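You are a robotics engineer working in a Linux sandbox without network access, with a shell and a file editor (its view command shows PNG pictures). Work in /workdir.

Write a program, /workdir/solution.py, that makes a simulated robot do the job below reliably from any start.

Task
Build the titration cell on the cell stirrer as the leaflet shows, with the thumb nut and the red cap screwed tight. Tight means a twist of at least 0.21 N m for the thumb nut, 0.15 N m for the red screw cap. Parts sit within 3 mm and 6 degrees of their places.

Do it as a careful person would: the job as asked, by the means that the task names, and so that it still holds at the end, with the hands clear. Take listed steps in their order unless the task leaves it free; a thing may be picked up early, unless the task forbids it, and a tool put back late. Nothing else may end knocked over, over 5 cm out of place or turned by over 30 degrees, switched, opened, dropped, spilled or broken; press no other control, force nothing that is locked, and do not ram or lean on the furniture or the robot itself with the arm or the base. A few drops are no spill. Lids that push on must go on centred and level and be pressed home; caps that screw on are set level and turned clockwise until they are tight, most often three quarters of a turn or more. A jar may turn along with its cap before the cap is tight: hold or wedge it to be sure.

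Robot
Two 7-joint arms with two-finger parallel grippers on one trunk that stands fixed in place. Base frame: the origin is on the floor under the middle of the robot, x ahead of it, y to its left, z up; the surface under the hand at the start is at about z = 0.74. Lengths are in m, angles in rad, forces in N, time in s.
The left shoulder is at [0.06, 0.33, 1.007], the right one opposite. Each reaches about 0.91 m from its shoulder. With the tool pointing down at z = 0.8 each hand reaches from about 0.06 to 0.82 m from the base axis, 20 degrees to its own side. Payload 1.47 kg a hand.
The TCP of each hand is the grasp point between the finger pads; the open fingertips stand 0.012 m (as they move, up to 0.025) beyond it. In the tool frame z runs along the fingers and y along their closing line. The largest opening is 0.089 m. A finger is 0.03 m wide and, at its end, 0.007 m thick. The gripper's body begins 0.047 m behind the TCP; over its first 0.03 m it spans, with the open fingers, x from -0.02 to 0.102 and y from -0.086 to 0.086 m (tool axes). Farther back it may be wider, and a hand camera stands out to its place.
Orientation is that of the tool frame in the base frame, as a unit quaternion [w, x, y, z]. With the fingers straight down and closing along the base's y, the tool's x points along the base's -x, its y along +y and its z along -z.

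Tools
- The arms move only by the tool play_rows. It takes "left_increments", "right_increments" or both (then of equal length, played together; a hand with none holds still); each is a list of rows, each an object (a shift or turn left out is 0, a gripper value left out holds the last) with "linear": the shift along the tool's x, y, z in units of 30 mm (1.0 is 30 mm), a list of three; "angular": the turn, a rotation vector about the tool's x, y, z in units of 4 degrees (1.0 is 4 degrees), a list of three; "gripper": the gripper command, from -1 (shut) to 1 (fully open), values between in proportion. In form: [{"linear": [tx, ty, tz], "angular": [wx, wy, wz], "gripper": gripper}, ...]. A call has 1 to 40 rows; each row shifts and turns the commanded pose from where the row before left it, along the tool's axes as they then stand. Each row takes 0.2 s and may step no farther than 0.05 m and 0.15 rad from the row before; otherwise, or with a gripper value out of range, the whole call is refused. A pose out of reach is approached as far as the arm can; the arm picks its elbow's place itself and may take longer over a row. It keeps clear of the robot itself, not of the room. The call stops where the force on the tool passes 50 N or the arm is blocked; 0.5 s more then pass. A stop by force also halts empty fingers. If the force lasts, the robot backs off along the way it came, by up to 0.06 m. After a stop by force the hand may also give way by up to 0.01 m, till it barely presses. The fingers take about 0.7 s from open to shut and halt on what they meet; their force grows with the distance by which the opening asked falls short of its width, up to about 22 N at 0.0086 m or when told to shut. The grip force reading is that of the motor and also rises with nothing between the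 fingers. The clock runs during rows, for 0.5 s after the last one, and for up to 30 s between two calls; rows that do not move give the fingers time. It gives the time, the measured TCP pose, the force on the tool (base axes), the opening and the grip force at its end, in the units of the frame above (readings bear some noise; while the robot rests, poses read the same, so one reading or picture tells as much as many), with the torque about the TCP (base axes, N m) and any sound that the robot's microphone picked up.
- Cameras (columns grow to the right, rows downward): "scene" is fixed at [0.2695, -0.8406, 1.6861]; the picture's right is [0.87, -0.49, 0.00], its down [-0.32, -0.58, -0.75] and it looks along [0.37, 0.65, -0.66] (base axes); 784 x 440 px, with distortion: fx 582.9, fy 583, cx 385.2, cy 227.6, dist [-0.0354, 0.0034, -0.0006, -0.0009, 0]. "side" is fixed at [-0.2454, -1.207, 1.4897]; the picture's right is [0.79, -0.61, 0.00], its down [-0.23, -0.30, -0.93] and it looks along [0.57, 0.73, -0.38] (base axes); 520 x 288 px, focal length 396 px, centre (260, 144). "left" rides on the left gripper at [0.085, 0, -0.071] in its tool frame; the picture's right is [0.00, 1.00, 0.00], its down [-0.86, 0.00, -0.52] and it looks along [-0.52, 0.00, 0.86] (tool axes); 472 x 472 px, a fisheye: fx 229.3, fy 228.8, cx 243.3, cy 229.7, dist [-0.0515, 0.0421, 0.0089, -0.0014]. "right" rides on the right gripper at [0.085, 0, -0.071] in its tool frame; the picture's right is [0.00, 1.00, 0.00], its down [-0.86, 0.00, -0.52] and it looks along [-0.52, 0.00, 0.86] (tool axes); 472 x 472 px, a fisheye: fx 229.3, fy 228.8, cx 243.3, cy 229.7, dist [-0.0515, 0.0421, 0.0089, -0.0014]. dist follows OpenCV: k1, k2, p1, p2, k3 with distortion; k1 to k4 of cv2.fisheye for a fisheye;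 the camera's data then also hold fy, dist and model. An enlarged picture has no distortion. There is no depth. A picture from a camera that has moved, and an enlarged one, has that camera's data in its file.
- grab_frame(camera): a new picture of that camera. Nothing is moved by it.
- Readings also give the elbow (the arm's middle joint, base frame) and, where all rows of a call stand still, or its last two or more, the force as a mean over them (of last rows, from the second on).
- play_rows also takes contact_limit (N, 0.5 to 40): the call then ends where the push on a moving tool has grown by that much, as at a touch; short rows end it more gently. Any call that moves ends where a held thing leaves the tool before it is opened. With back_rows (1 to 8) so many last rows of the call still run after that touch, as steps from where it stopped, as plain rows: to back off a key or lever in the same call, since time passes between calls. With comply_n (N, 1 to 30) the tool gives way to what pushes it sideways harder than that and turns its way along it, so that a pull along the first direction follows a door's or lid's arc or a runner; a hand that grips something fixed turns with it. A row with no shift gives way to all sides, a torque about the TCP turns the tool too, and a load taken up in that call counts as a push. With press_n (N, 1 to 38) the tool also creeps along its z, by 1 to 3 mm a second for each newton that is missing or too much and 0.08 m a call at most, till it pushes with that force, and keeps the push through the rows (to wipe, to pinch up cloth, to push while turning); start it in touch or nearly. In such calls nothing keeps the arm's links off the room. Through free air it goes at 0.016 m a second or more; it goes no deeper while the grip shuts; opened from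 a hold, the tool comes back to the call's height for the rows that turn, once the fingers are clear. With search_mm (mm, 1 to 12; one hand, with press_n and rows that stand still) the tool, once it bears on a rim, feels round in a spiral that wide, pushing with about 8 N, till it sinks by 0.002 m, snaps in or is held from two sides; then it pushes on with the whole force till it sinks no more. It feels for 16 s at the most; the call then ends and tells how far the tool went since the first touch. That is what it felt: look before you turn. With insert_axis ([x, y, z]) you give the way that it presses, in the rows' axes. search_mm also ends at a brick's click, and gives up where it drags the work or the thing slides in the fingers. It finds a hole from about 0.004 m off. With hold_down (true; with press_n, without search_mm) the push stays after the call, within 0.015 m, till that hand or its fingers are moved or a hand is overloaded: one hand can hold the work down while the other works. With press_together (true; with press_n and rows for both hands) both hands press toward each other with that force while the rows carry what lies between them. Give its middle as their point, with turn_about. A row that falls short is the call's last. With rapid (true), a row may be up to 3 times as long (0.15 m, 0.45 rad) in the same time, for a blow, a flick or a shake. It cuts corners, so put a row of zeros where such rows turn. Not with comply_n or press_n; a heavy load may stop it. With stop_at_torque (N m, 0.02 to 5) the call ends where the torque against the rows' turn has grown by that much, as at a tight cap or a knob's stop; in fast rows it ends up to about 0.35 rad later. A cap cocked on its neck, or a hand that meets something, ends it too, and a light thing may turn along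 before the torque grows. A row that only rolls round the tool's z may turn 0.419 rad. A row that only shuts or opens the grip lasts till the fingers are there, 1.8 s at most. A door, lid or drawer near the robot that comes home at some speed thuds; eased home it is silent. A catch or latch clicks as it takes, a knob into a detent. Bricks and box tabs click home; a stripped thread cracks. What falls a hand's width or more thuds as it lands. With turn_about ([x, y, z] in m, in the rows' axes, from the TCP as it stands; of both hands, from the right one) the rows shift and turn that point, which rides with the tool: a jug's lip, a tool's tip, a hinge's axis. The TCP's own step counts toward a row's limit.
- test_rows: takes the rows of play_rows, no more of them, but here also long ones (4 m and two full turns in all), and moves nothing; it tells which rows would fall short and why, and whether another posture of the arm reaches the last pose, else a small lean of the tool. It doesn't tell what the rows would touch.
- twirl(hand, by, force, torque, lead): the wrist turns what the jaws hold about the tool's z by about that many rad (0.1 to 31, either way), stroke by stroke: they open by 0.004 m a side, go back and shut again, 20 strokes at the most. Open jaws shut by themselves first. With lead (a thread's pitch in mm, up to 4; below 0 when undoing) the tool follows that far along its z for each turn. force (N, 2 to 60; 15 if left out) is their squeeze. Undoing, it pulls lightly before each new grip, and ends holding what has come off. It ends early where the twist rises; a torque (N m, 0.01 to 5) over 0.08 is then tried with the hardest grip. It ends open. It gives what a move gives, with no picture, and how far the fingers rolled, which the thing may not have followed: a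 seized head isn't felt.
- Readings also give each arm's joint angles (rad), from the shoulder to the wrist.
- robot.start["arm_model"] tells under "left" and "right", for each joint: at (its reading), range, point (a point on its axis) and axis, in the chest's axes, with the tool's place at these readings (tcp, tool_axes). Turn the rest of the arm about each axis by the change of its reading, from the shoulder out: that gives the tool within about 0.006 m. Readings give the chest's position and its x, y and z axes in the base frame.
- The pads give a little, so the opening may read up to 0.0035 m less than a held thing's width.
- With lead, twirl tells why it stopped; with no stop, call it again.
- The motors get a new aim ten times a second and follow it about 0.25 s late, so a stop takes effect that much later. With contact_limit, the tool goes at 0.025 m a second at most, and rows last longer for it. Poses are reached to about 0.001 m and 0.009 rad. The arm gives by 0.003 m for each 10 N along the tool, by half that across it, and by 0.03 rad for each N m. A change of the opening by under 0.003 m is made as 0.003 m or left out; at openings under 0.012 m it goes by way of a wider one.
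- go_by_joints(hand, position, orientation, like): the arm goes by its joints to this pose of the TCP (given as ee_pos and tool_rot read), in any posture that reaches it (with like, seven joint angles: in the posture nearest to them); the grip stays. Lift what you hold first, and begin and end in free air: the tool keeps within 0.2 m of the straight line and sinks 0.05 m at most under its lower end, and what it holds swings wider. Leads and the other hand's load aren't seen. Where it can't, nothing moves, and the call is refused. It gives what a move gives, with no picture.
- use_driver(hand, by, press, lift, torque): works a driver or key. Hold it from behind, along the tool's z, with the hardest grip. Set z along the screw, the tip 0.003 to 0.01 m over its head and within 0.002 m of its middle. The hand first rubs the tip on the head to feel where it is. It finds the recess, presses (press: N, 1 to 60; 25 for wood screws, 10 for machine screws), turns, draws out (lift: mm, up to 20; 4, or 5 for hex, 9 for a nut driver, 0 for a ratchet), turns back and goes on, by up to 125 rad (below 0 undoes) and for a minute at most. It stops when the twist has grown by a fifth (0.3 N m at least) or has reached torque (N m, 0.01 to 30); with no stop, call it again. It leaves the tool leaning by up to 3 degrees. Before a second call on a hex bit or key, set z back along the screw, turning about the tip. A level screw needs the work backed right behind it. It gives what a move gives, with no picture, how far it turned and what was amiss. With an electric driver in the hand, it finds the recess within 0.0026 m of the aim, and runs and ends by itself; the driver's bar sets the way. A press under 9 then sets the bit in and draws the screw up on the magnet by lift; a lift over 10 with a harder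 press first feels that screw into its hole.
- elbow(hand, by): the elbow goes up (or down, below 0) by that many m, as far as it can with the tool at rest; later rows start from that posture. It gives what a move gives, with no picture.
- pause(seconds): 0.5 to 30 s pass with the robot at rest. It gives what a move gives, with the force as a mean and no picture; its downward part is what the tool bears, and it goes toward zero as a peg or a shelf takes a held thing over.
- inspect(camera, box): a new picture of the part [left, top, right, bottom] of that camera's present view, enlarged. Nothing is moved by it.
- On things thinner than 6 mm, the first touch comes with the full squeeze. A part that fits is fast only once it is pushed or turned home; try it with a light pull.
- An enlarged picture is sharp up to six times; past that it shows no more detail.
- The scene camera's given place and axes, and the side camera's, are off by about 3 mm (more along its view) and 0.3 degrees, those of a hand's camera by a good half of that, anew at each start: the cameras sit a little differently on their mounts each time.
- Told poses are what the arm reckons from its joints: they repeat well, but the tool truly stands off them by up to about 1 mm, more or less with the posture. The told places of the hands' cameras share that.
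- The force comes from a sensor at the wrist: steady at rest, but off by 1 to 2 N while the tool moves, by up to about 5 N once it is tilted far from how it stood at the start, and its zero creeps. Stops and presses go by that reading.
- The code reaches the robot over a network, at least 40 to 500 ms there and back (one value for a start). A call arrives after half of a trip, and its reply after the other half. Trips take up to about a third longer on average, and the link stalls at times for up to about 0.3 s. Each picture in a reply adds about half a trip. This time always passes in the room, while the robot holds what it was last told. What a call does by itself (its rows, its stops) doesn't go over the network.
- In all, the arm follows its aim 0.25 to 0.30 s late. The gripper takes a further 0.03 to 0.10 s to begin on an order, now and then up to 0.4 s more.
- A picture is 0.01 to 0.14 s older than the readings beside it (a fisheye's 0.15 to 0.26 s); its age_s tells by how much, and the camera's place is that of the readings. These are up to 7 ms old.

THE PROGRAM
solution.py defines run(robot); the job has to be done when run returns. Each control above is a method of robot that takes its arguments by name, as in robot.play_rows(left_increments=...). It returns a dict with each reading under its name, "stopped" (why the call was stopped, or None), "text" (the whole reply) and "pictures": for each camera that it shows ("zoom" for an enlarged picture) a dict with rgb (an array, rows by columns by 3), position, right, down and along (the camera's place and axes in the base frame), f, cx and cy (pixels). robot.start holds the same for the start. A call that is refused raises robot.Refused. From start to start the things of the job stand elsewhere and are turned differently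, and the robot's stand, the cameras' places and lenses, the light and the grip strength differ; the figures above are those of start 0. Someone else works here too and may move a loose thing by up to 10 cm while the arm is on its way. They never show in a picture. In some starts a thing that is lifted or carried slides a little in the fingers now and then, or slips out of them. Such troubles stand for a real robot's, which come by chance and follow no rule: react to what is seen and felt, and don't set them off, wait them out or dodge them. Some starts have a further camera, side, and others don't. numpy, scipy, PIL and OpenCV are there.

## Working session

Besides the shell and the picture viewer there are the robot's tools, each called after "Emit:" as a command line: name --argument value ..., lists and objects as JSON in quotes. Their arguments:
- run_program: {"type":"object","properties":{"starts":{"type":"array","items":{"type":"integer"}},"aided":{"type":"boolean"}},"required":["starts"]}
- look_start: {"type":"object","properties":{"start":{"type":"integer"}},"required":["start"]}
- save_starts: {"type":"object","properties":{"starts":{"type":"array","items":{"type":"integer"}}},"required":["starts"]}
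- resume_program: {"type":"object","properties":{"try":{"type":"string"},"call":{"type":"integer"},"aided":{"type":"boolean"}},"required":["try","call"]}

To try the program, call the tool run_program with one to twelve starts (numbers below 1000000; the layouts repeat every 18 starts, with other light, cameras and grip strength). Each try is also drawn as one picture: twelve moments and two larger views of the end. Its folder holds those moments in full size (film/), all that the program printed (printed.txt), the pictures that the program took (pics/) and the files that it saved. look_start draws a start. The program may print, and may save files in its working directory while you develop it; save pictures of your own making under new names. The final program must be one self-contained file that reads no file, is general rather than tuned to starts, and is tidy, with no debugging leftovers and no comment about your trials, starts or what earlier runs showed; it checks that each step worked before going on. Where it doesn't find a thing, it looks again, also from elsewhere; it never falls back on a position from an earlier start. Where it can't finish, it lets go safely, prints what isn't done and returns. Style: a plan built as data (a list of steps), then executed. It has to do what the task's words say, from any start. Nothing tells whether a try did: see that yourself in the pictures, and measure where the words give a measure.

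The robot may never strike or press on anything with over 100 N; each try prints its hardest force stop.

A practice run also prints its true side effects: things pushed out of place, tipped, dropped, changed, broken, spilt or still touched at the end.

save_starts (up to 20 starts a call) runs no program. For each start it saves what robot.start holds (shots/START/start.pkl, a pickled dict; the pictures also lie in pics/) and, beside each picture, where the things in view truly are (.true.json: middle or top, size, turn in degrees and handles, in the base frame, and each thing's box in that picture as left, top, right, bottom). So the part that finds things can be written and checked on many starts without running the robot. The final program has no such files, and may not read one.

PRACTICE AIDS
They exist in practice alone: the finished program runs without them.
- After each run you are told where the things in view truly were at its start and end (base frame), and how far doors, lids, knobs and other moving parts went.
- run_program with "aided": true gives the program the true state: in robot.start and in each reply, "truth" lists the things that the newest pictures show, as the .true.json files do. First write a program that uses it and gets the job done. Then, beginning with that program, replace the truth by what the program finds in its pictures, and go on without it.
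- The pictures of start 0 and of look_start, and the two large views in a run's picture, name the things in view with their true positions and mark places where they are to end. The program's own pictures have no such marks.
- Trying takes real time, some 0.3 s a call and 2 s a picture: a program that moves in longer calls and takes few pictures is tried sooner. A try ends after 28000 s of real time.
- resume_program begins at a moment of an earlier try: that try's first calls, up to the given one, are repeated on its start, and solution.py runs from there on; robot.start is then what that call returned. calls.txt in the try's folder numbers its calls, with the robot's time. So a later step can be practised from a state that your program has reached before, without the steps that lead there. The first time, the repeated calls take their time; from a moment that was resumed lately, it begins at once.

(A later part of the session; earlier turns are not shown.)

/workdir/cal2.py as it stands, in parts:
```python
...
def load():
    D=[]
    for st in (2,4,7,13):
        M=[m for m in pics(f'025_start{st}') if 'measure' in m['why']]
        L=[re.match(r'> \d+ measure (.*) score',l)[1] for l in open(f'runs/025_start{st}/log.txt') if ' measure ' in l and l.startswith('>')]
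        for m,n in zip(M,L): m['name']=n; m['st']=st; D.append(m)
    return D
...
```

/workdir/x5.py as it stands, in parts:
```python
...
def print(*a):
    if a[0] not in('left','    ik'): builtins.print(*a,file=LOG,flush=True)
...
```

```bash
cd /workdir; cat src/e_room.py src/f_job.py
```

```text
# ---------------------------------------------------------------- the room: where things are, and ways round them

LEANS = np.radians(np.arange(0, 41, 5))
HEADINGS = np.radians(np.arange(0, 360, 10))
OFFSETS = np.array([-9.0, -4.5, 0.0, 4.5, 9.0])     # of a part's axis from the middle of the pads, mm
TALLEST = TABLE + 0.11                              # no loose part reaches higher
TO_TAKE, TO_LEAVE = 10 * MM, 5 * MM                 # how much wider than a part the fingers open
NEIGHBOUR = Kind((Solid(5, 0, 30, at=(0, -300), half=(400, 290)), Solid(5, 0, 270, at=(250, -350), half=(150, 290))))
RESTING_HAND = Kind((Solid(100, 0, 900),))


def grasps_of(grip):
    """Tool poses in a part's frame, by lean, offset and heading, and how poor a hold each gives."""
    sine = np.sin(LEANS)[:, None]
    crossing = grip.floor + (OFFSETS + 16) * sine       # the height at which the pads' end crosses the part's axis
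    overlap = np.minimum(grip.top - crossing, (15 - OFFSETS) / (sine + 1e-6))
    anchors = pose_of(np.r_[grip.at, 0] * MM) @ lift(crossing * MM)
    tools = pose_of(-np.outer(OFFSETS * MM, [1, 0, 0]) - fingertip(grip.width * MM) * UP)
    poses = anchors[:, :, None] @ attitude(HEADINGS[None, None], LEANS[:, None, None]) @ tools[None, :, None]
    cost = 1.7 * LEANS[:, None] + np.abs(OFFSETS + 12 * sine) / 15 + 0.3 * (6 - overlap).clip(0)
    return poses, np.where(overlap < 3, np.inf, cost)[..., None]


class Room:
    """What is known of the things on the table, and the planning that goes by it."""

    def __init__(self, arms):
        self.arms = arms
        self.where = {}     # poses of the things that are not in a hand
        self.on = {}        # what a thing stands in or on, if not the table

    def move(self, name, pose):
        """Notes a thing's new pose, and those of the things that stand on it."""
        for other in [other for other, base in self.on.items() if base == name]:
            self.move(other, pose @ inverse(self.where[name]) @ self.where[other])
        self.where[name] = pose

    def stack_under(self, name):
        """A thing and what it stands on, down to the one that stands on the table."""
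        return [name] + (self.stack_under(self.on[name]) if name in self.on else [])

    def found(self, name, pose):
        """Notes a thing's new pose, and shifts along all that stands with it."""
        lowest = self.stack_under(name)[-1]
        self.move(lowest, pose @ inverse(self.where[name]) @ self.where[lowest])

    def screens(self, name):
        """Outlines of what may stand between a camera and the upper edges of a thing."""
        level = carry(self.where[name], KINDS[name].rim)[:, 2].min()
        hulls = [carry(pose, solid.hull()) for other, pose in self.where.items() if other != name
                 for solid in KINDS[other].body if np.isinf(solid.wall)]
        return [np.maximum(hull, (-np.inf, -np.inf, level)) for hull in hulls if hull[:, 2].max() > level + 2 * MM]

    def clearance(self, arm, poses, points, without=None, upward=1.0):
        """For each tool pose, the smallest gap between points of the tool frame and anything else."""
        points = carry(poses.astype(np.float32), points.astype(np.float32))
        x, y, z = points.reshape(-1, 3).T
        gaps = np.minimum(np.minimum(FRONT_WALL - x, LEFT_WALL - y), np.minimum(upward * (z - TABLE), FAR))
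        things = [(KINDS[name], pose) for name, pose in self.where.items() if name != without]
        things += [(RESTING_HAND, pose_of((*other.home[:2, 3], TABLE))) for other in self.arms if other is not arm]
        for kind, pose in things + [(NEIGHBOUR, pose_of((0.6, -0.42, TABLE)))]:
            gaps = np.minimum(gaps, kind.gap(pose, points.reshape(-1, 3), upward))
        return gaps.reshape(points.shape[:-1]).min(-1)

    def moving_points(self, arm):
        points = hand_points(arm.read("width"), 0.011)
        return np.r_[points, carry(arm.load.in_hand, arm.load.kind.points)] if arm.load else points

    def above(self, arm, pose):
        """The lowest pose straight over this one at which the hand and its load are in free air."""
        poses = lift(np.arange(0.01, 0.2, 0.005)) @ pose
        gaps = self.clearance(arm, poses, self.moving_points(arm)).clip(max=0.018)
        return poses[np.argmax(gaps - 0.001 * (arm.kinematics.solve(poses)[1] - 2).clip(0))]

    def route(self, arm, goal):
        """Poses and postures through which the arm gets to a pose by its joints, clear of everything."""
        def raised(pose):
            inward = (arm.kinematics.points[0] - pose[:3, 3]) * (1, 1, 0)
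            return [pose_of(height * (UP + slant * inward / norm(inward))) @ pose
                    for height in (0.03, 0.06, 0.1, 0.15, 0.2) for slant in (0.0, 0.5)]

        stops = np.array([arm.pose, *raised(arm.pose), arm.hub, *raised(goal), goal])
        angles, strain = arm.kinematics.solve(stops)
        if np.isinf(strain[-1]):
            raise Trouble(f"the {arm.side} arm does not reach its goal")
        angles[0], points = arm.read("joint angles"), self.moving_points(arm)
        elbow_limit = max(ELBOW_LIMIT, arm.read("elbow")[1] + 3 * MM)
        needed = min(0.014, 0.8 * self.clearance(arm, stops[[0, -1]], points).min())

        @cache
        def is_free(first, second):
            tools, joints, _ = arm.kinematics.forward(np.linspace(angles[first], angles[second], 30))
            tools[:, :3, 3] += np.linspace(*(stops[[first, second], :3, 3] - tools[[0, -1], :3, 3]), 30)
            return joints[:, 3, 1].max() < elbow_limit and self.clearance(arm, tools, points).min() > needed

        usable = np.flatnonzero(np.isfinite(strain))
        choices = [[[], *([[stop] for stop in usable if low <= stop < high])] for low, high in ((1, 11), (11, 12), (12, 22))]
        routes = [[0, *sum(via, []), 22] for via in itertools.product(*choices)]
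        routes.sort(key=lambda route: (norm(np.diff(stops[route, :3, 3], axis=0), axis=1) + 0.03).sum())
        for route in routes:
            if all(is_free(*leg) for leg in itertools.pairwise(route)):
                return list(zip(stops[route[1:]], angles[route[1:]]))
        raise Trouble(f"the {arm.side} arm has no free way to its goal")

    def hidden(self, arm, poses, name):
        """For each tool pose, the share of a thing's edges that the load or other things hide from the camera."""
        targets = carry(self.where[name], KINDS[name].rim)
        eyes = carry(poses, CAMERA[None])
        sights = eyes[:, :, None] + (targets - eyes)[:, :, None] * np.linspace(0.1, 0.96, 36)[:, None]
        sights = sights.reshape(len(poses), -1, 3)
        hidden = np.min([KINDS[other].gap(at, sights.reshape(-1, 3)) for other, at in self.where.items()
                         if other != name], 0) < 0
        if arm.load:
            hidden |= arm.load.kind.gap(arm.load.in_hand, carry(inverse(poses), sights).reshape(-1, 3)) < 2 * MM
        return hidden.reshape(len(poses), len(targets), -1).any(2).mean(1)

    def vantage(self, arm, pose, name):
        """A pose near this one from which the camera sees a thing past the load and the other things."""
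        heading = spin(np.arctan2(pose[1, 0], pose[0, 0]))
        shifts = carry(heading, lattice((-0.12, -0.09, 0.0), (0.0, 0.09, 0.12), 0.0301))
        poses = pose_of(shifts) @ pose
        toward = carry(inverse(poses) @ self.where[name], KINDS[name].rim).mean(1) - CAMERA
        askew = np.arccos(toward @ CAMERA_AXES[2] / norm(toward, axis=1) * 0.999)
        cost = 4 * self.hidden(arm, poses, name) + 6 * norm(shifts, axis=1) + askew ** 2
        cost += 0.3 * arm.kinematics.solve(poses)[1]
        cost[self.clearance(arm, poses, self.moving_points(arm)) < 0.015] = np.inf
        return poses[cost.argmin()] if np.isfinite(cost.min()) else pose

    def plan_calibration(self, arm):
        """A thing, and tool poses over it from which looks at it tell the most about the camera's error."""
        options = []
        for name in set(self.where) - {"rack", "leaflet", "glass", "black electrode", "drying tube"}:
            point, chosen = carry(self.where[name], KINDS[name].rim).mean(0), []
            level = max(self.where[name][2, 3] + KINDS[name].height, TALLEST) + 0.05
            for back in (0.0, CAMERA[0]):
                poses = pose_of((*point[:2], level)) @ attitude(HEADINGS, 0.0) @ pose_of((-back, 0, 0))
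                angles, strain = arm.kinematics.solve(poses)
                usable = np.flatnonzero((strain < 1.5) & (self.hidden(arm, poses, name) < 0.15)
                                        & (self.clearance(arm, poses, self.moving_points(arm)) > 0.015))
                usable = usable[np.argsort(angles[usable, 6] * (-1 if back else 1))]
                chosen += [poses[index] for index in usable[::max(1, (len(usable) - 1) // 2)]]
            if len(chosen) > 3:
                options.append((-np.linalg.slogdet(camera_equations(np.array(chosen), point)[0])[1], name, chosen))
        return cheapest(options, f"the {arm.side} camera has nothing to be set by")

    def effort(self, arm, name, tools, spare, headroom):
        """The cost of working on a part at tool poses (by lean, offset and heading) and of rising from there."""
        plain = tools[:, len(OFFSETS) // 2, None]
        strain = arm.kinematics.solve(np.array([plain, lift(headroom) @ plain]))[1].max(0)
        cost = np.repeat(strain, len(OFFSETS), 1)
        points = hand_points(min(FULL_OPENING, KINDS[name].grip.width * MM + spare), 0.006)
        gaps = self.clearance(arm, tools[np.isfinite(cost)], points, without=name, upward=3.0)
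        cost[np.isfinite(cost)] += np.where(gaps > 0.3 * MM, 4 * MM / gaps.clip(0.3 * MM), np.inf)
        return cost

    def headroom(self, name):
        """How far over its grasp the hand waits for a last look at a part."""
        kind, foot = KINDS[name], self.where[name][2, 3]
        return max(foot + kind.height, TALLEST) - foot - kind.grip.floor * MM

    def plan_transfer(self, name, seat, depth):
        """The arm, and its tool's poses in the part's frame now and when seated, that move a part best."""
        kind, (grasps, hold) = KINDS[name], grasps_of(KINDS[name].grip)
        options = []
        for arm in self.arms:
            taking = hold + self.effort(arm, name, self.where[name] @ grasps, TO_TAKE, self.headroom(name))
            leaving = self.effort(arm, name, seat @ grasps, TO_LEAVE, depth + 0.03)
            total = taking + (leaving.min(2, keepdims=True) if kind.round else leaving)
            best = np.unravel_index(total.argmin(), total.shape)
            last = best[:2] + (leaving[best[:2]].argmin(),) if kind.round else best
            options.append((total[best], arm, grasps[best], grasps[last]))
        return cheapest(options, f"no grasp takes the {name} to its place")

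    def plan_strokes(self, name, tight):
        """The arm, its tool's pose in a screw part's frame at the start of a stroke, and the stroke's angle."""
        grasps, hold = grasps_of(KINDS[name].grip)
        options = []
        for arm in self.arms:
            worst = cost = hold + self.effort(arm, name, tight @ grasps, TO_TAKE, 0.04)
            for count in range(1, 14):
                worst = np.maximum(worst, np.roll(cost, count, 2))
                best = np.unravel_index(worst.argmin(), worst.shape)
                options.append((worst[best] + 12 / count, arm, grasps[best], count * HEADINGS[1]))
        return cheapest(options, f"no grasp turns the {name}")


def cheapest(options, complaint):
    cost, *choice = min(options, key=lambda option: option[0], default=[np.inf])
    if np.isinf(cost):
        raise Trouble(complaint)
    return choice


# ---------------------------------------------------------------- skills

SURVEY_SPOTS = {"left": np.array([(0.70, 0.28), (0.46, 0.28), (0.62, 0.06)]),
                "right": np.array([(0.70, -0.20), (0.46, -0.26), (0.46, 0.0)])}
SEEN, LIKELY, SURE = 0.33, 0.45, 0.6    # likenesses: of a thing in its place, and of one that a search has found
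CLOSE_SCALES = MM * np.array([3.0, 1.5, 0.7])


class Job:
    """The skills of which the steps are made."""

    def __init__(self, robot):
        readings = dict(robot.start)
        self.arms = [Arm(robot, side, readings) for side in ("left", "right")]
        self.room = Room(self.arms)
        self.where = self.room.where

    def go(self, arm, goal):
        for pose, angles in self.room.route(arm, goal):
            arm.swing(pose, angles)

    def rise(self, arm):
        arm.glide(self.room.above(arm, arm.aim), 0.008)

    def park(self, arm):
        if norm(arm.pose[:3, 3] - arm.home[:3, 3]) > 0.02:
            self.go(arm, arm.home)

    def make_way_for(self, arm):
        for other in self.arms:
            if other is not arm:
                self.park(other)

    # -------- finding things

    def overlook(self, arm, spot):
        """A wide picture from high over a spot of the table, or from as near to that as the arm gets."""
        shoulder = arm.kinematics.points[0, :2]
        heading = np.arctan2(*(spot - shoulder)[::-1])
        shifts, turns = lattice((-0.15, -0.12), (0.15, 0.12), 0.0301), np.array([0.0, -0.5, 0.5])
        poses = (pose_of(np.c_[spot + shifts, np.full(len(shifts), 1.16)])[:, None] @ attitude(heading + turns, 0.26)
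                 @ pose_of(-CAMERA))
        cost = arm.kinematics.solve(poses)[1] + 12 * norm(shifts, axis=1)[:, None] + 0.4 * np.abs(turns)
        self.go(arm, poses[np.unravel_index(cost.argmin(), cost.shape)])
        arm.rest()
        return arm.look(np.array([[*spot, TABLE]]), 0.22, arm.screens())

    def survey(self, shift):
        """Pictures of the whole bench."""
        views = []
        for arm in self.arms:
            arm.open_to(FULL_OPENING)
            for spot in SURVEY_SPOTS[arm.side] + shift:
                views.append(self.overlook(arm, spot))
                arm.white = views[-1].white
            self.park(arm)
        return views

    def find_kit(self):
        for shift in ((0.0, 0.0), (0.04, -0.05), (-0.04, 0.03)):
            views = self.survey(shift)
            for name in set(LOOSE) - set(self.where):
                stance = lift(TABLE) @ (LEAFLET_STANCE if name == "leaflet" else np.eye(4))
                pose, score = search(views, KINDS[name], stance, BENCH)
                if score > LIKELY:
                    self.where[name] = pose
            if set(LOOSE) <= set(self.where):
                break
        else:
            raise Trouble(f"not to be seen: {', '.join(sorted(set(LOOSE) - set(self.where)))}")

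        def filled(rack):
            return {name: pose_of(carry(rack, MM * np.array([slot]))[0]) for name, slot in RACKED.items()}

        self.where.update(max(map(filled, self.where["rack"] @ HALF_TURNS), key=lambda parts: sum(
            likeness(views, KINDS[name].edges, pose[None], 4 * MM)[0] for name, pose in parts.items())))
        self.room.on.update(dict.fromkeys(RACKED, "rack"))

    def search_again(self, view, name, reach):
        """The best pose in a picture for a thing that has been moved, with its likeness."""
        old = self.where[name]
        area = np.clip(old[:2, 3] + [[-reach], [reach]], *BENCH)
        pose, score = search([view], KINDS[name], lift(old[2, 3]), area)
        if KINDS[name].round:
            pose[:3, :3] = old[:3, :3]
        elif name == "rack":
            pose = max(pose @ HALF_TURNS, key=lambda turned: turned[:3, 0] @ old[:3, 0])
        return pose, score

    def review(self, arm, spot):
        """Looks down on a spot and notes what has been moved round it; tells whether all was in its place."""
        view, unmoved = self.overlook(arm, spot), True
        for name, old in list(self.where.items()):
            kind = KINDS[name]
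            if name in self.room.on or name == "leaflet" or norm(old[:2, 3] - spot) > 0.2:
                continue
            if likeness([view], kind.edges, old[None], max(4, kind.grain) * MM)[0] < 0.3:
                pose, score = self.search_again(view, name, 0.12)
                if score > SURE:
                    self.room.found(name, pose)
                    unmoved = False
        return unmoved

    def seek(self, arm, name):
        """Looks for a thing that is no longer where it was: round that place, then all over the bench."""
        stack = self.room.stack_under(name)
        name = next((other for other in stack if not KINDS[other].round), stack[-1])
        finds = []
        for spot in (self.where[name][:2, 3], *SURVEY_SPOTS[arm.side]):
            finds.append(self.search_again(self.overlook(arm, spot), name, np.inf))
            if finds[-1][1] > SURE:
                break
        pose, score = max(finds, key=lambda find: find[1])
        if score < LIKELY:
            raise Trouble(f"the {name} is not to be seen")
        self.room.found(name, pose)

    def measure(self, arm, name):
        """Takes a close look at a thing where it should be; gives its pose, or None if it is not there."""
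        kind = KINDS[name]
        arm.rest()
        view = arm.look(carry(self.where[name], kind.rim), 0.015, arm.screens() + self.room.screens(name))
        nearby = pose_of(MM * lattice((-9, -9, 0), (9, 9, 0), 3)) @ self.where[name]
        pose = nearby[likeness([view], kind.edges, nearby, 3 * MM).argmax()]
        pose, _ = refine([view], kind.edges, pose, ways_on_table(kind), CLOSE_SCALES)
        return pose if likeness([view], kind.edges, pose[None], 2 * MM)[0] > SEEN else None

    def check_hold(self, arm):
        """Looks how the held part now sits in the fingers."""
        load, tool = arm.load, arm.pose
        anchor = tool @ load.in_hand @ pose_of(MM * np.r_[load.kind.grip.at, load.kind.grip.top])
        view = arm.look(carry(tool @ load.in_hand, load.kind.rim), 0.012, arm.screens()[:len(finger_boxes(0)) + 1])

    def confirm(self, arm, name):
        """Updates a thing's place from a close look; tells whether it was about where it was thought to be."""
        pose = self.measure(arm, name)
        if pose is None:
            self.seek(arm, name)
            return False
        shift = norm(pose[:3, 3] - self.where[name][:3, 3])
        self.room.found(name, pose)
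        return shift < 8 * MM

    def sight(self, arm, name, near):
        """Finds a thing's exact place from a vantage near the pose that `near` gives."""
        for _ in range(3):
            self.go(arm, self.room.vantage(arm, near(), name))
            if self.confirm(arm, name):
                return
        raise Trouble(f"the {name} does not stay where it is seen")

    # -------- handling things

    def close_on(self, arm, name, grasp):
        """Lowers the open fingers round a part and grips it; gives the part's pose in the tool frame."""
        grip, goal = KINDS[name].grip, self.where[name] @ grasp
        arm.glide(lift(arm.aim[2, 3] - goal[2, 3]) @ goal)
        if arm.sink_to(goal[2, 3], 6.0) > 3 * MM:
            raise Trouble(f"a finger met something beside the {name}")
        arm.open_to(0.0)
        if not -4 < arm.read("width") / MM - grip.width < 1.5:
            raise Trouble(f"the fingers did not close on the {name}")
        in_hand = inverse(arm.pose) @ self.where[name]
        in_hand[1, 3] -= carry(in_hand, MM * np.r_[grip.at, grip.top][None])[0, 1]
        return in_hand

    def take(self, name, destination, depth):
        """Picks a part up for the pose that `destination` gives; gives the arm, and its tool's pose in that frame."""
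        reviewed = False
        for _ in range(5):
            arm, grasp, last = self.room.plan_transfer(name, destination(), depth)
            self.make_way_for(arm)
            if not reviewed:
                reviewed = True
                if not self.review(arm, self.where[name][:2, 3]):
                    continue
            arm.open_to(KINDS[name].grip.width * MM + TO_TAKE)
            self.go(arm, self.room.above(arm, lift(self.room.headroom(name)) @ self.where[name] @ grasp))
            if self.confirm(arm, name):
                in_hand = self.close_on(arm, name, grasp)
                del self.where[name]
                arm.load = Load(name, in_hand, arm.pose @ in_hand, self.room.on.pop(name, None))
                self.rise(arm)
                return arm, last
        raise Trouble(f"the {name} does not stay where it is seen")

    def lower(self, arm, goal, depth):
        """Lowers the held part into a hole until it bears; gives how far the tool is then over its goal."""
        self.go(arm, self.room.above(arm, lift(depth) @ goal))
        idle = arm.read("wrist_force")[2]
        short = arm.sink_to(goal[2, 3] - 3 * MM) - 3 * MM
        if depth and short > 1.5 * MM:
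            arm.feel()
            short = arm.sink_to(goal[2, 3] - 3 * MM) - 3 * MM
        arm.ease(idle)
        return short

    def let_go(self, arm, pose, support):
        """Leaves the held part at a pose: opens the fingers a little and draws them straight up."""
        load, arm.load = arm.load, None
        self.where[load.name] = pose
        if support:
            self.room.on[load.name] = support
        arm.open_to(load.kind.grip.width * MM + TO_LEAVE)
        self.rise(arm)

    def put_back(self, arm):
        load = arm.load
        depth = TABLE + RACK_TOP - load.origin[2, 3] if load.support == "rack" else 0.0
        self.lower(arm, load.origin @ inverse(load.in_hand), depth)
        self.let_go(arm, load.origin, load.support)

    def recover(self):
        """Leaves both hands empty and in free air."""
        for arm in self.arms:
            arm.aim = arm.pose
            if arm.holds:
                self.rise(arm)
                self.put_back(arm)
            elif arm.load:
                self.let_go(arm, arm.load.origin, arm.load.support)
            elif arm.pose[2, 3] < 1.05:
                arm.open_to(arm.read("width") + TO_LEAVE * (arm.read("finger_force") > 3))
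                self.rise(arm)
```

```bash
cd /workdir; cat src/g_steps.py; cat harness.py mk.sh lg.sh ed.py rv.py
```

```text
# ---------------------------------------------------------------- the steps

class Survey:
    """Finds the things of the kit."""

    def __str__(self):
        return "find the kit"

    def __call__(self, job):
        job.find_kit()


@dataclass(frozen=True)
class Calibrate:
    """Finds how a camera sits on its hand, from looks at one thing while the hand turns and shifts over it."""
    side: str

    def __str__(self):
        return f"set the {self.side} camera"

    def __call__(self, job):
        arm = next(arm for arm in job.arms if arm.side == self.side)
        job.make_way_for(arm)
        name, poses = job.room.plan_calibration(arm)
        tools, points = [], []
        for pose in poses:
            job.go(arm, pose)
            if not job.confirm(arm, name):
                raise Trouble(f"the {name} does not stay where it is seen")
            tools.append(arm.pose)
            points.append(carry(job.where[name], KINDS[name].rim).mean(0))
        normal, shifts = camera_equations(np.array(tools), np.mean(points, 0))
        scatter = (points - np.mean(points, 0))[:, :2].ravel()
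        error = np.linalg.solve(normal, shifts.T @ scatter)
        if np.abs(shifts @ error - scatter).max() > 0.8 * MM:
            raise Trouble(f"the looks at the {name} do not agree")
        arm.camera_error += error


@dataclass(frozen=True)
class Fit:
    """Takes a part and sets it into or onto its base."""
    part: str
    base: str
    seat: tuple             # where its foot comes to rest, in the base's frame
    depth: float            # how far it goes in
    key: tuple = (0, 0)     # the point of it that has to enter first

    def __str__(self):
        return f"fit the {self.part}"

    def fetch(self, job, height=0.0):
        """Takes the part and sights its base; gives the arm, and its tool's goal for a height over the seat."""
        def target():
            return job.where[self.base] @ pose_of(MM * np.array(self.seat) + height * UP)

        arm, last = job.take(self.part, target, self.depth * MM)
        job.sight(arm, self.base, lambda: job.room.above(arm, lift(self.depth * MM) @ target() @ last))
        job.check_hold(arm)
        key, in_hand = MM * np.r_[self.key, 0][None], arm.load.in_hand
        goal = target() @ (last if arm.load.kind.round else inverse(in_hand))
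        goal[:3, 3] += (carry(target(), key) - carry(goal @ in_hand, key))[0]
        return arm, goal

    def __call__(self, job):
        arm, goal = self.fetch(job)
        # a part that has slid in the fingers is home while the tool is still short of its goal
        if job.lower(arm, goal, self.depth * MM) > np.clip(self.depth - 3, 1.5, 6) * MM:
            raise Trouble(f"the {self.part} does not go in")
        seat = job.where[self.base] @ pose_of(MM * np.array(self.seat))
        job.let_go(arm, seat, self.base)
        for height in (0.0, 0.05):
            job.go(arm, job.room.vantage(arm, lift(height) @ arm.aim, self.part))
            pose = job.measure(arm, self.part)
            if pose is not None and norm(pose[:3, 3] - seat[:3, 3]) < 3.5 * MM:
                return
        raise Trouble(f"the {self.part} is not seen in its place")


@dataclass(frozen=True)
class Drop(Fit):
    """Takes a part as deep into its base as the fingers go, and lets go of it there."""
    fall: float = 0

    def __call__(self, job):
        arm, goal = self.fetch(job, self.fall * MM)
        job.go(arm, job.room.above(arm, lift(self.depth * MM) @ goal))
        arm.sink_to(goal[2, 3], 4.0)
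        job.let_go(arm, job.where[self.base] @ pose_of(MM * np.array(self.seat)), self.base)
        job.go(arm, job.room.vantage(arm, arm.aim, self.part))
        if job.measure(arm, self.part) is None:
            raise Trouble(f"the {self.part} is not seen in the {self.base}")


@dataclass(frozen=True)
class Centre:
    """Draws a part that lies off the middle of its vessel to the middle, with the tip of a rod pressed on it."""
    part: str
    rod: str
    tolerance: float

    def __str__(self):
        return f"centre the {self.part}"

    def offset(self, job, arm):
        """Where the part lies, from the middle of its vessel, as seen from straight above."""
        vessel = job.room.on[self.part]
        job.go(arm, job.room.vantage(arm, arm.aim, self.part))
        pose = job.measure(arm, self.part) if job.confirm(arm, vessel) else None
        if pose is None:
            raise Trouble(f"the {self.part} is not seen in the {vessel}")
        job.where[self.part] = pose
        return (pose - job.where[vessel])[:3, 3] * (1, 1, 0)

    def __call__(self, job):
        def top():
            return job.where[self.part] @ lift(KINDS[self.part].height)

        offset = self.offset(job, min(job.arms, key=lambda arm: norm(arm.pose[:3, 3] - top()[:3, 3])))
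        if norm(offset) < self.tolerance * MM:
            return
        depth = job.where[job.room.on[self.part]][2, 3] + 0.1 - top()[2, 3]
        arm, last = job.take(self.rod, lambda: pose_of(-offset) @ top(), depth)
        for _ in range(6):
            goal = top() @ last
            goal[:3, 3] += (top() - goal @ arm.load.in_hand)[:3, 3] - 0.4 * offset
            job.lower(arm, goal, 0.0)
            arm.press_along(-1.1 * offset - MM * offset / norm(offset), 5.0)
            job.rise(arm)
            offset = self.offset(job, arm)
            if norm(offset) < self.tolerance * MM:
                return job.put_back(arm)
        raise Trouble(f"the {self.part} does not come to the middle")


@dataclass(frozen=True)
class Screw:
    """Turns a part that rests on its thread clockwise, stroke by stroke, until it is tight."""
    part: str
    pitch: float
    travel: float           # about how far it goes down
    torque: float           # what counts as tight

    def __str__(self):
        return f"screw the {self.part} tight"

    def tighten(self, arm, pivot, idle, stroke):
        """Turns on in small steps while the twist grows; tells whether the part is then tight."""
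        twists = [0.0] * 6
        for _ in range(int(stroke / 0.04)):
            arm.turn(pivot, 0.04)
            arm.rest()
            twists.append(arm.twist(pivot) - idle)
            if twists[-1] > self.torque + 0.08 or (len(twists) > 12 and twists[-1] < twists[-5] + 0.02):
                break
        return np.mean(twists[-2:]) > self.torque + 0.02

    def __call__(self, job):
        name, where, opening = self.part, job.where, KINDS[self.part].grip.width * MM + TO_TAKE
        lowest = where[name][2, 3] - self.travel * MM
        arm, grasp, stroke = job.room.plan_strokes(name, lift(-self.travel * MM) @ where[name])
        job.make_way_for(arm)
        arm.open_to(opening)
        job.sight(arm, name, lambda: job.room.above(arm, lift(0.03) @ where[name] @ grasp))
        job.go(arm, job.room.above(arm, lift(0.015) @ where[name] @ grasp))
        job.close_on(arm, name, grasp)
        pivot, turned = inverse(grasp)[:3, 3] + 8 * MM * grasp[2, :3], 0.0

        def regrip(angle):
            """Takes a new hold at the start of the stroke; gives the twist that the empty hand reads there."""
            start = where[name] @ grasp
            arm.open_to(opening)
            arm.turn(pivot, -angle)
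            arm.swing(start, arm.kinematics.solve(start)[0])
            idle = arm.twist(pivot)
            arm.open_to(0.0)
            if arm.read("width") / MM < KINDS[name].grip.width - 4:
                raise Trouble(f"the fingers did not close on the {name}")
            return idle

        while turned < 2 * np.pi * (self.travel / self.pitch + 2):
            before = arm.pose
            snug = arm.turn(pivot, stroke, comply_n=1.5, stop_at_torque=0.1)
            motion = arm.pose @ inverse(before)
            angle = -rotvec_of(motion)[2]
            turned += angle
            if angle > 0.45:
                axis = np.linalg.solve(np.eye(2) - spin(-angle)[:2, :2], (arm.pose - spin(-angle) @ before)[:2, 3])
                job.room.found(name, pose_of((*(axis - where[name][:2, 3]) * angle / 4, 0)) @ where[name])
            where[name] = lift(-min(angle * self.pitch * MM / (2 * np.pi), where[name][2, 3] - lowest)) @ where[name]
            idle = regrip(angle)
            if snug or angle < stroke - 0.2:
                before = arm.pose
                if self.tighten(arm, pivot, idle, stroke):
                    arm.open_to(opening - TO_TAKE + TO_LEAVE)
                    return job.rise(arm)
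                regrip(-rotvec_of(arm.pose @ inverse(before))[2])
        raise Trouble(f"the {name} does not get tight")


PLAN = [
    Survey(),
    Calibrate("left"),
    Calibrate("right"),
    Fit("glass", "stirrer", (0, 0, 42), 16),
    Drop("disc", "glass", (0, 0, 4), 48, fall=49),
    Centre("disc", "gas tube", 1.6),
    Fit("lid", "stirrer", (0, 0, 135), 38, key=POST),
    Fit("thumb nut", "lid", (*POST, 43), 3),
    Screw("thumb nut", 1.25, 7.7, 0.21),
    Fit("septum", "lid", (*NECK, 34), 7),
    Fit("red cap", "lid", (*NECK, 38), 11),
    Screw("red cap", 3.0, 7.0, 0.15),
    Fit("right sleeve", "lid", (*RIGHT_PORT, 7), 12),
    Fit("left sleeve", "lid", (*LEFT_PORT, 7), 12),
    Fit("wide sleeve", "lid", (*WIDE_PORT, 7), 12),
    Fit("black electrode", "left sleeve", (0, 0, -43), 64),
    Fit("gas tube", "right sleeve", (0, 0, -43), 64),
    Fit("generator", "wide sleeve", (0, 0, -43), 64),
    Fit("drying tube", "generator", (0, 0, 78), 12),
]
TRIES = 4


def attempt(job, step):
    """Does a step, starting it afresh after each trouble."""
    for remaining in reversed(range(TRIES)):
        try:
            return step(job)
        except Trouble:
            job.recover()
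            if not remaining:
                raise


def run(robot):
    job, steps = Job(robot), list(PLAN)
    try:
        while steps:
            attempt(job, steps[0])
            steps.pop(0)
    except Trouble as trouble:
        print(f"Stopped: {trouble}. Not done: {'; '.join(map(str, steps))}.")
    for arm in job.arms:
        job.park(arm)


# ======== development harness (not part of the final program)
import pickle as _pk, time as _tm, traceback as _tb, sys as _sys
TN={'stirrer':'cell stirrer','rack':'electrode holder','leaflet':'cell leaflet','glass':'glass cell body','disc':'stirring disc','lid':'cell lid','thumb nut':'thumb nut','red cap':'red screw cap','generator':'generator electrode','septum':'rubber septum','wide sleeve':'wide joint sleeve','left sleeve':'narrow joint sleeve','right sleeve':'narrow joint sleeve','black electrode':'black indicator electrode','gas tube':'gas inlet tube','drying tube':'orange drying tube'}
_LOG=open('log.txt','w'); _PICS=[]; _S={'job':None,'n':0,'truth':None}
def _log(*a): print(*a,file=_LOG,flush=True)
def _r(x,n=1): return np.round(np.asarray(x,float),n).tolist()
def _tpose(t,name):
    p=pose_of([t['centre'][0],t['centre'][1],t['foot_top_z'][0]])@spin(np.radians(t['yaw']))
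    return p@pose_of((0,-0.018,0)) if name in('lid','stirrer') else p
def _vs(name,pose,truth=None):
    ts=[t for t in (truth or _S['truth'] or []) if t['name']==TN[name]]
    if not ts or pose is None: return ''
    t=min(ts,key=lambda t:norm(_tpose(t,name)[:3,3]-pose[:3,3])); q=_tpose(t,name)
    return f"err {_r((pose-q)[:3,3]*1e3)} tilt {t['tilt']}"+('' if KINDS[name].round else f" yaw {np.degrees(rotvec_of(inverse(q)@pose)[2]):.1f}")
class _Spy:
    def __init__(s,r): s.r=r; s.start=r.start; s.Refused=r.Refused
    def __getattr__(s,k):
        def f(**a):
            _S['n']+=1
            try: r=getattr(s.r,k)(**a)
            except s.Refused as e: _log('  REFUSED',k,e); raise
            h=a.get('hand') or a.get('camera') or ('left' if 'left_increments' in a else 'right' if 'right_increments' in a else _S.get('h','left')); _S['h']=h
            if k in('inspect','grab_frame'):
                _S['truth']=r.get('truth'); j=_S['job']; arm=[x for x in j.arms if x.side==h][0]
                arm.readings.update(r); p=r['pictures']['zoom' if k=='inspect' else h]
                _PICS.append(dict({x:v for x,v in p.items() if x!='rgb'},png=cv2.imencode('.png',p['rgb'])[1] if 0 else None,n=_S['n'],side=h,tool=arm.pose,width=float(arm.read('width')),truth=r.get('truth'),where=dict(j.where),load=arm.load and arm.load.name,in_hand=arm.load and arm.load.in_hand,on=dict(j.room.on),cam=arm.camera_error.copy(),white=arm.white,why=[f.name for f in _tb.extract_stack()[-7:-1]],step=_S.get('step')))
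            else:
                rows=a.get(h+'_increments') or []
                o={x[:5]:v for x,v in a.items() if x in('contact_limit','press_n','stop_at_torque','force','torque','by','search_mm')}
                if rows and 'gripper' in rows[0]: o['grip']=round((rows[0]['gripper']+1)*44.5,1)
                extra=' | '.join(l for l in r['text'].split('\n') if l and not l.startswith(('left_','right_','chest','time_s','left joints','right joints','stops so','stopped')))
                _log(f"  {_S['n']} t{r['time_s']:.0f} {h[0]} {k[:4]}{len(rows) or ''} {o or ''} p{_r(np.array(r[h+'_ee_pos'])*1e3)} d{_r((np.array(r[h+'_ee_pos'])-[x for x in _S['job'].arms if x.side==h][0].aim[:3,3])*1e3) if k!='go_by_joints' else ''} F{_r(r[h+'_wrist_force'])} T{_r(r[h+'_wrist_torque'],2)} w{r[h+'_width']*1e3:.1f}/{r[h+'_finger_force']:.0f} j3 {r[h+'_joint angles'][2]:.2f}",('STOP '+r['stopped'][:110]) if r['stopped'] else '',extra[:200])
            return r
        return f
def _wrap(cls,name,after):
    f=getattr(cls,name)
    def g(*a,**k):
        t=_tm.process_time()
        try: r=f(*a,**k)
        except Trouble as e: _log('!',name,'Trouble:',e); raise
        after(r,_tm.process_time()-t,*a); return r
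    setattr(cls,name,g)
def _desc(g): return f"lean {np.degrees(np.arcsin(np.clip(g[2,0],-1,1))):.0f} head {np.degrees(np.arctan2(g[1,0],g[0,0])):.0f} p{_r(g[:3,3]*1e3)}"
_refine=refine
def refine(*a,**k):
    r=_refine(*a,**k); _S['fit']=r; return r
_likeness=likeness
def likeness(*a,**k):
    r=_likeness(*a,**k); _S['like']=r[0]; return r
_cheapest=cheapest
def cheapest(options,c):
    _S['cost']=min(o[0] for o in options); return _cheapest(options,c)
_wrap(Job,'measure',lambda r,t,j,arm,name,*a:_log(f"> {_S['n']} measure {name} score {_S['fit'][1]:.2f}/{_S['like']:.2f} moved {_r((_S['fit'][0]-j.where[name])[:2,3]*1e3)} head {np.degrees(np.arctan2(arm.pose[1,0],arm.pose[0,0])):.0f}",_vs(name,_S['fit'][0]),'| hold '+_vs(arm.load.name,arm.pose@arm.load.in_hand) if arm.load else ''))
_wrap(Room,'plan_calibration',lambda r,t,ro,arm:_log(f"> calibration {r[0]} {len(r[1])} cost {_S['cost']:.1f} cpu {t:.1f}"))
_wrap(Calibrate,'__call__',lambda r,t,s,j:_log(f"> camera {s.side}",*[(_r(a.camera_error[:3]*1e3),_r(np.degrees(a.camera_error[3:]),2)) for a in j.arms if a.side==s.side]))
_wrap(Job,'check_hold',lambda r,t,j,arm:_log(f"> {_S['n']} hold {arm.load.name}",_vs(arm.load.name,arm.pose@arm.load.in_hand),f"head {np.degrees(np.arctan2(arm.pose[1,0],arm.pose[0,0])):.0f} w {arm.read('width')*1e3:.1f}"))
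_wrap(Job,'lower',lambda r,t,j,arm,*a:_log(f"> {_S['n']} lower short {r*1e3:.1f}"))
_wrap(Job,'search_again',lambda r,t,j,v,name,*a:_log(f"> {_S['n']} search {name} {r[1]:.2f} moved {_r((r[0]-j.where[name])[:2,3]*1e3,0)} cpu {t:.1f}",_vs(name,r[0])))
_wrap(Job,'recover',lambda r,t,j:_log(f"> {_S['n']} RECOVERED"))
_wrap(Centre,'offset',lambda r,t,*a:_log(f"> {_S['n']} offset {_r(r[:2]*1e3)}"))
_wrap(Arm,'twist',lambda r,t,*a:_log(f"  twist {r:.3f}"))
_wrap(Room,'plan_transfer',lambda r,t,ro,name,*a:_log(f"> plan {name} {r[0].side} cost {_S['cost']:.1f} {_desc(r[1])} -> {_desc(r[2])} cpu {t:.1f}"))
_wrap(Room,'plan_strokes',lambda r,t,ro,name,*a:_log(f"> strokes {name} {r[0].side} cost {_S['cost']:.1f} {_desc(r[1])} stroke {r[2]:.2f} cpu {t:.1f}"))
_wrap(Room,'route',lambda r,t,*a:t>1.5 and _log(f"> route {len(r)} cpu {t:.1f}"))
_wrap(Job,'seek',lambda r,t,j,arm,name,*a:_log(f"> SEEK {name} {_r(j.where[name][:3,3]*1e3)}",_vs(name,j.where[name])))
for _c in (Survey,Calibrate,Fit,Drop,Centre,Screw):
    def _mk(f):
        def g(s,*a,**k):
            _S['step']=str(s); _log('==',s,'call',_S['n'])
            try: return f(s,*a,**k)
            except Trouble as e: _log('!! TROUBLE',_S['n'],e); print('T',_S['n'],str(e)[:60]); raise
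        return g
    _c.__call__=_mk(_c.__call__)
_init=Job.__init__
def _i(s,r): _init(s,r); _S['job']=s
Job.__init__=_i
_run=run
def run(robot):
    try: _run(_Spy(robot))
    except Exception as e: _log(_tb.format_exc()); print('EXC',_S.get('step'),repr(e)[:150])
    finally: _pk.dump(_PICS,open('meta.pkl','wb'))
#!/bin/bash
cd /workdir; cat src/[a-z]_*.py > prog.py; if [ "$1" = final ]; then cp prog.py solution.py; else cat prog.py harness.py > solution.py; fi; python -c "import ast;ast.parse(open('solution.py').read())"; wc -l prog.py
#!/bin/bash
# lg.sh run [from to]: summary lines, or all lines of a call range
if [ -z "$2" ]; then grep -v '^  ' runs/$1/log.txt | cut -c1-150; else awk -v a=$2 -v b=$3 '{n=($1==">")?$2:$1; if (n+0==n && n!="") cur=n} cur>=a && cur<=b' runs/$1/log.txt | sed -e 's/STOP stopped in row/STOP r/; s/ ([a-z]* hand): the force on the tool changed.*/ touch/; s/; the commanded.*//; s/ j3 [-0-9.]*//' | cut -c1-${4:-200}; fi
def sub(f,*pairs):
    s=open(f).read()
    for a,b in pairs:
        assert s.count(a)==1,(f,a,s.count(a))
        s=s.replace(a,b)
    open(f,'w').write(s)
def cut(f,a,b,new=''):
    s=open(f).read(); i=s.index(a); j=s.index(b,i) if b else len(s); open(f,'w').write(s[:i]+new+s[j:])
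"helpers to replay the pictures of a run"
import sys,time,pickle,glob,json,os
os.environ['OMP_NUM_THREADS']='1'
exec(open('prog.py').read())
from ortho import hcat,vcat,sv
TN={'stirrer':'cell stirrer','rack':'electrode holder','leaflet':'cell leaflet','glass':'glass cell body','disc':'stirring disc','lid':'cell lid','thumb nut':'thumb nut','red cap':'red screw cap','generator':'generator electrode','septum':'rubber septum','wide sleeve':'wide joint sleeve','left sleeve':'narrow joint sleeve','right sleeve':'narrow joint sleeve','black electrode':'black indicator electrode','gas tube':'gas inlet tube','drying tube':'orange drying tube'}
def pics(run):
    M=pickle.load(open(f'runs/{run}/meta.pkl','rb')); F=[f for f in sorted(glob.glob(f'runs/{run}/pics/*.png'),key=lambda f:int(os.path.basename(f).split('_')[0])) if '/000_' not in f]
    assert len(M)==len(F),(len(M),len(F))
    for m,f in zip(M,F): m['file']=f; m['run']=run
    return M
def rgb(m): return np.ascontiguousarray(cv2.imread(m['file'])[...,::-1])
def view(m,cam=None,screened=True,load=True):
    T=m['tool']; sc=[carry(T,lattice(b.min(0)-MM,b.max(0)+MM)) for b in [*finger_boxes(m['width']),PALM]] if screened else []
    if screened and load and m['load']: sc+=[carry(T@m['in_hand'],so.hull()) for so in KINDS[m['load']].body]
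    c=m['cam'] if cam is None else cam; c=np.r_[c,0,0,0][:6]; v=View(dict(m,rgb=rgb(m)),(c.reshape(2,3)@T[:3,:3].T).ravel(),sc,m['white']); v.rgb=rgb(m); return v
def tpose(m,name,near=None):
    ts=[t for t in m['truth'] or [] if t['name']==TN[name]]
    out=[]
    for t in ts:
        p=pose_of([t['centre'][0],t['centre'][1],t['foot_top_z'][0]])@spin(np.radians(t['yaw'])); out.append(p@pose_of((0,-0.018,0)) if name in('lid','stirrer') else p)
    if near is not None: out.sort(key=lambda p:norm(p[:3,3]-near[:3,3]))
    return out[0] if out else None
def draw(im,v,edges,pose,col=(255,0,255),n=64):
    for so in edges:
        for z in {so.top,so.bottom}:
            P=np.c_[so.outline(n)[0],np.full(n,z*MM)]; u=carry(v.lens,carry(pose,P)); u=u[u[:,2]>0]; u=u[:,:2]/u[:,2:]
            for a in u:
                if abs(a).max()<2000: cv2.circle(im,tuple(a.round().astype(int)),1,col,-1)
    return im
def bright(im,g=0.7): return (255*(im/255.)**g).astype(np.uint8)
def grid(ims,c,size=None):
    if size: ims=[cv2.resize(i,(size,size),interpolation=cv2.INTER_AREA) for i in ims]
    sv(vcat([hcat(ims[i:i+c]) for i in range(0,len(ims),c)]))
def lab(im,t): cv2.putText(im,str(t),(4,20),0,0.7,(255,255,0),2); return im
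```

```bash
cd /workdir; echo ----; cat cal2.py | head -40; echo ----; cat t7.py | head -40; ls runs | tail -8
```

```text
----
exec(open('rv.py').read())
import re
def jac(m,p):
    R=m['tool'][:3,:3]; ray=p-m['position']
    mv=np.r_[R.T,np.cross(R.T,ray)]
    return (mv[:,:2]-np.outer(mv[:,2],ray[:2]/ray[2])).T
def load():
    D=[]
    for st in (2,4,7,13):
        M=[m for m in pics(f'025_start{st}') if 'measure' in m['why']]
        L=[re.match(r'> \d+ measure (.*) score',l)[1] for l in open(f'runs/025_start{st}/log.txt') if ' measure ' in l and l.startswith('>')]
        for m,n in zip(M,L): m['name']=n; m['st']=st; D.append(m)
    return D
def meas(m,cam,kind=None):
    k=kind or KINDS[m['name']]; v=view(m,cam)
    return refine([v],k.edges,m['where'][m['name']],ways_on_table(k),CLOSE_SCALES)
def solve(G,skip=()):
    names=sorted({m['name'] for m in G}); A=[];b=[]
    for m in G:
        if m['name'] in skip or m['sc']<0.3: continue
        r=np.zeros((2,6+2*len(names))); r[:,:6]=-jac(m,m['p']); i=6+2*names.index(m['name']); r[:,i:i+2]=np.eye(2); A.append(r/0.2e-3); b.append(m['p'][:2]/0.2e-3)
    P=np.zeros((6,6+2*len(names))); P[:,:6]=np.diag(1/np.r_[[2e-3]*3,[0.003]*3]); A.append(P); b.append(np.zeros(6))
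    A=np.concatenate(A); b=np.concatenate(b); x=np.linalg.lstsq(A,b,rcond=None)[0]
    return x[:6],np.sqrt(np.mean((A@x-b)**2))*0.2,np.sqrt(np.diag(np.linalg.pinv(A.T@A))[:6])
if __name__=='__main__':
    D=load(); TH={}
    for m in D:
        p,m['sc']=meas(m,np.zeros(6)); k=KINDS[m['name']]
        m['p']=p[:3,3]+UP*np.mean([(e.top+e.bottom)/2 for e in k.edges])*MM; m['pose']=p
    for key in sorted({(m['st'],m['side']) for m in D}):
        G=[m for m in D if (m['st'],m['side'])==key]
        th,rms,sd=solve(G,('red cap','stirrer','black electrode')); TH[key]=th
        print(key,(th[:3]*1e3).round(1),np.degrees(th[3:]).round(2),round(rms,2),(sd[:3]*1e3).round(1),np.degrees(sd[3:]).round(2),'fingers',(G[0]['cam']*1e3).round(1))
    pickle.dump((D,TH),open('v/cal.pkl','wb'))
----
from cal2 import *
D,TH=pickle.load(open('v/cal.pkl','rb'))
a=np.radians(31.08); CA=np.array([[0,1,0],[-np.cos(a),0,-np.sin(a)],[-np.sin(a),0,np.cos(a)]])
print(np.mean([np.array([m[k] for k in('right','down','along')])@m['tool'][:3,:3] for m in D],0).round(4))
for key in sorted({(m['st'],m['side']) for m in D}):
    G=[m for m in D if (m['st'],m['side'])==key]
    off=np.array([m['position']-carry(m['tool'],CAMERA[None])[0] for m in G])
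    print(key,'offset',(off.mean(0)*1e3).round(2),'sd',(off.std(0)*1e3).round(2))
    for mode in('told','pos','tool'):
        H=[]
        for m in G:
            m=dict(m)
            if mode!='told': m['position']=carry(m['tool'],CAMERA[None])[0]
            if mode=='tool': m['right'],m['down'],m['along']=CA@m['tool'][:3,:3].T
            p,m['sc']=meas(m,np.zeros(6)); k=KINDS[m['name']]
            m['p']=p[:3,3]+UP*np.mean([(e.top+e.bottom)/2 for e in k.edges])*MM; m['pose']=p; H.append(m)
        th,rms,sd=solve(H)
        E=np.array([(m['p'][:2]+jac(m,m['p'])@th-tpose(m,m['name'],m['pose'])[:2,3])*1e3 for m in H if tpose(m,m['name']) is not None and m['sc']>0.3])
        print('   ',mode,(th[:3]*1e3).round(1),np.degrees(th[3:]).round(2),'rms',round(rms,2),'vs truth',E.mean(0).round(1),E.std(0).round(2))
024_start4
025_start13
025_start2
025_start4
025_start7
026_start2
026_start4
027_start2
```

```bash
cd /workdir; ./lg.sh 026_start2 | grep -E '^==|lower|hold [a-z]+ ' | grep -v measure | cut -c1-90 | awk '/^==/{printf "\n%s",substr($0,4,22);next} /lower/{printf " [short %s]",$5}' ; echo; python - <<'E'
import pickle
M=pickle.load(open('runs/026_start2/meta.pkl','rb'))
print([t for t in M[-1]['truth']][0])
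E
```

```text
find the kit call 0
set the left camera ca
set the right camera c
fit the glass call 59 [short 0.2]
fit the disc call 85
centre the disc call 1
fit the lid call 115
fit the lid call 128 [short 7.5] [short 3.4]
fit the lid call 157 [short 7.8] [short 3.3]
fit the lid call 185 [short -0.1]
fit the thumb nut call [short -0.8]
screw the thumb nut ti
fit the septum call 45 [short -0.4]
fit the red cap call 4 [short 0.0]
screw the red cap tigh
fit the right sleeve c [short 0.0]
fit the left sleeve ca [short -0.1]
fit the wide sleeve ca [short -0.1]
fit the black electrod [short -0.0]
fit the gas tube call  [short 0.4]
fit the generator call [short -0.1]
fit the drying tube ca [short 0.0]
{'name': 'cell stirrer', 'centre': [0.598, 0.021, 0.831], 'size': [0.11, 0.15, 0.181], 'yaw': -106.0, 'tilt': 0, 'foot_top_z': [0.74, 0.921]}
```

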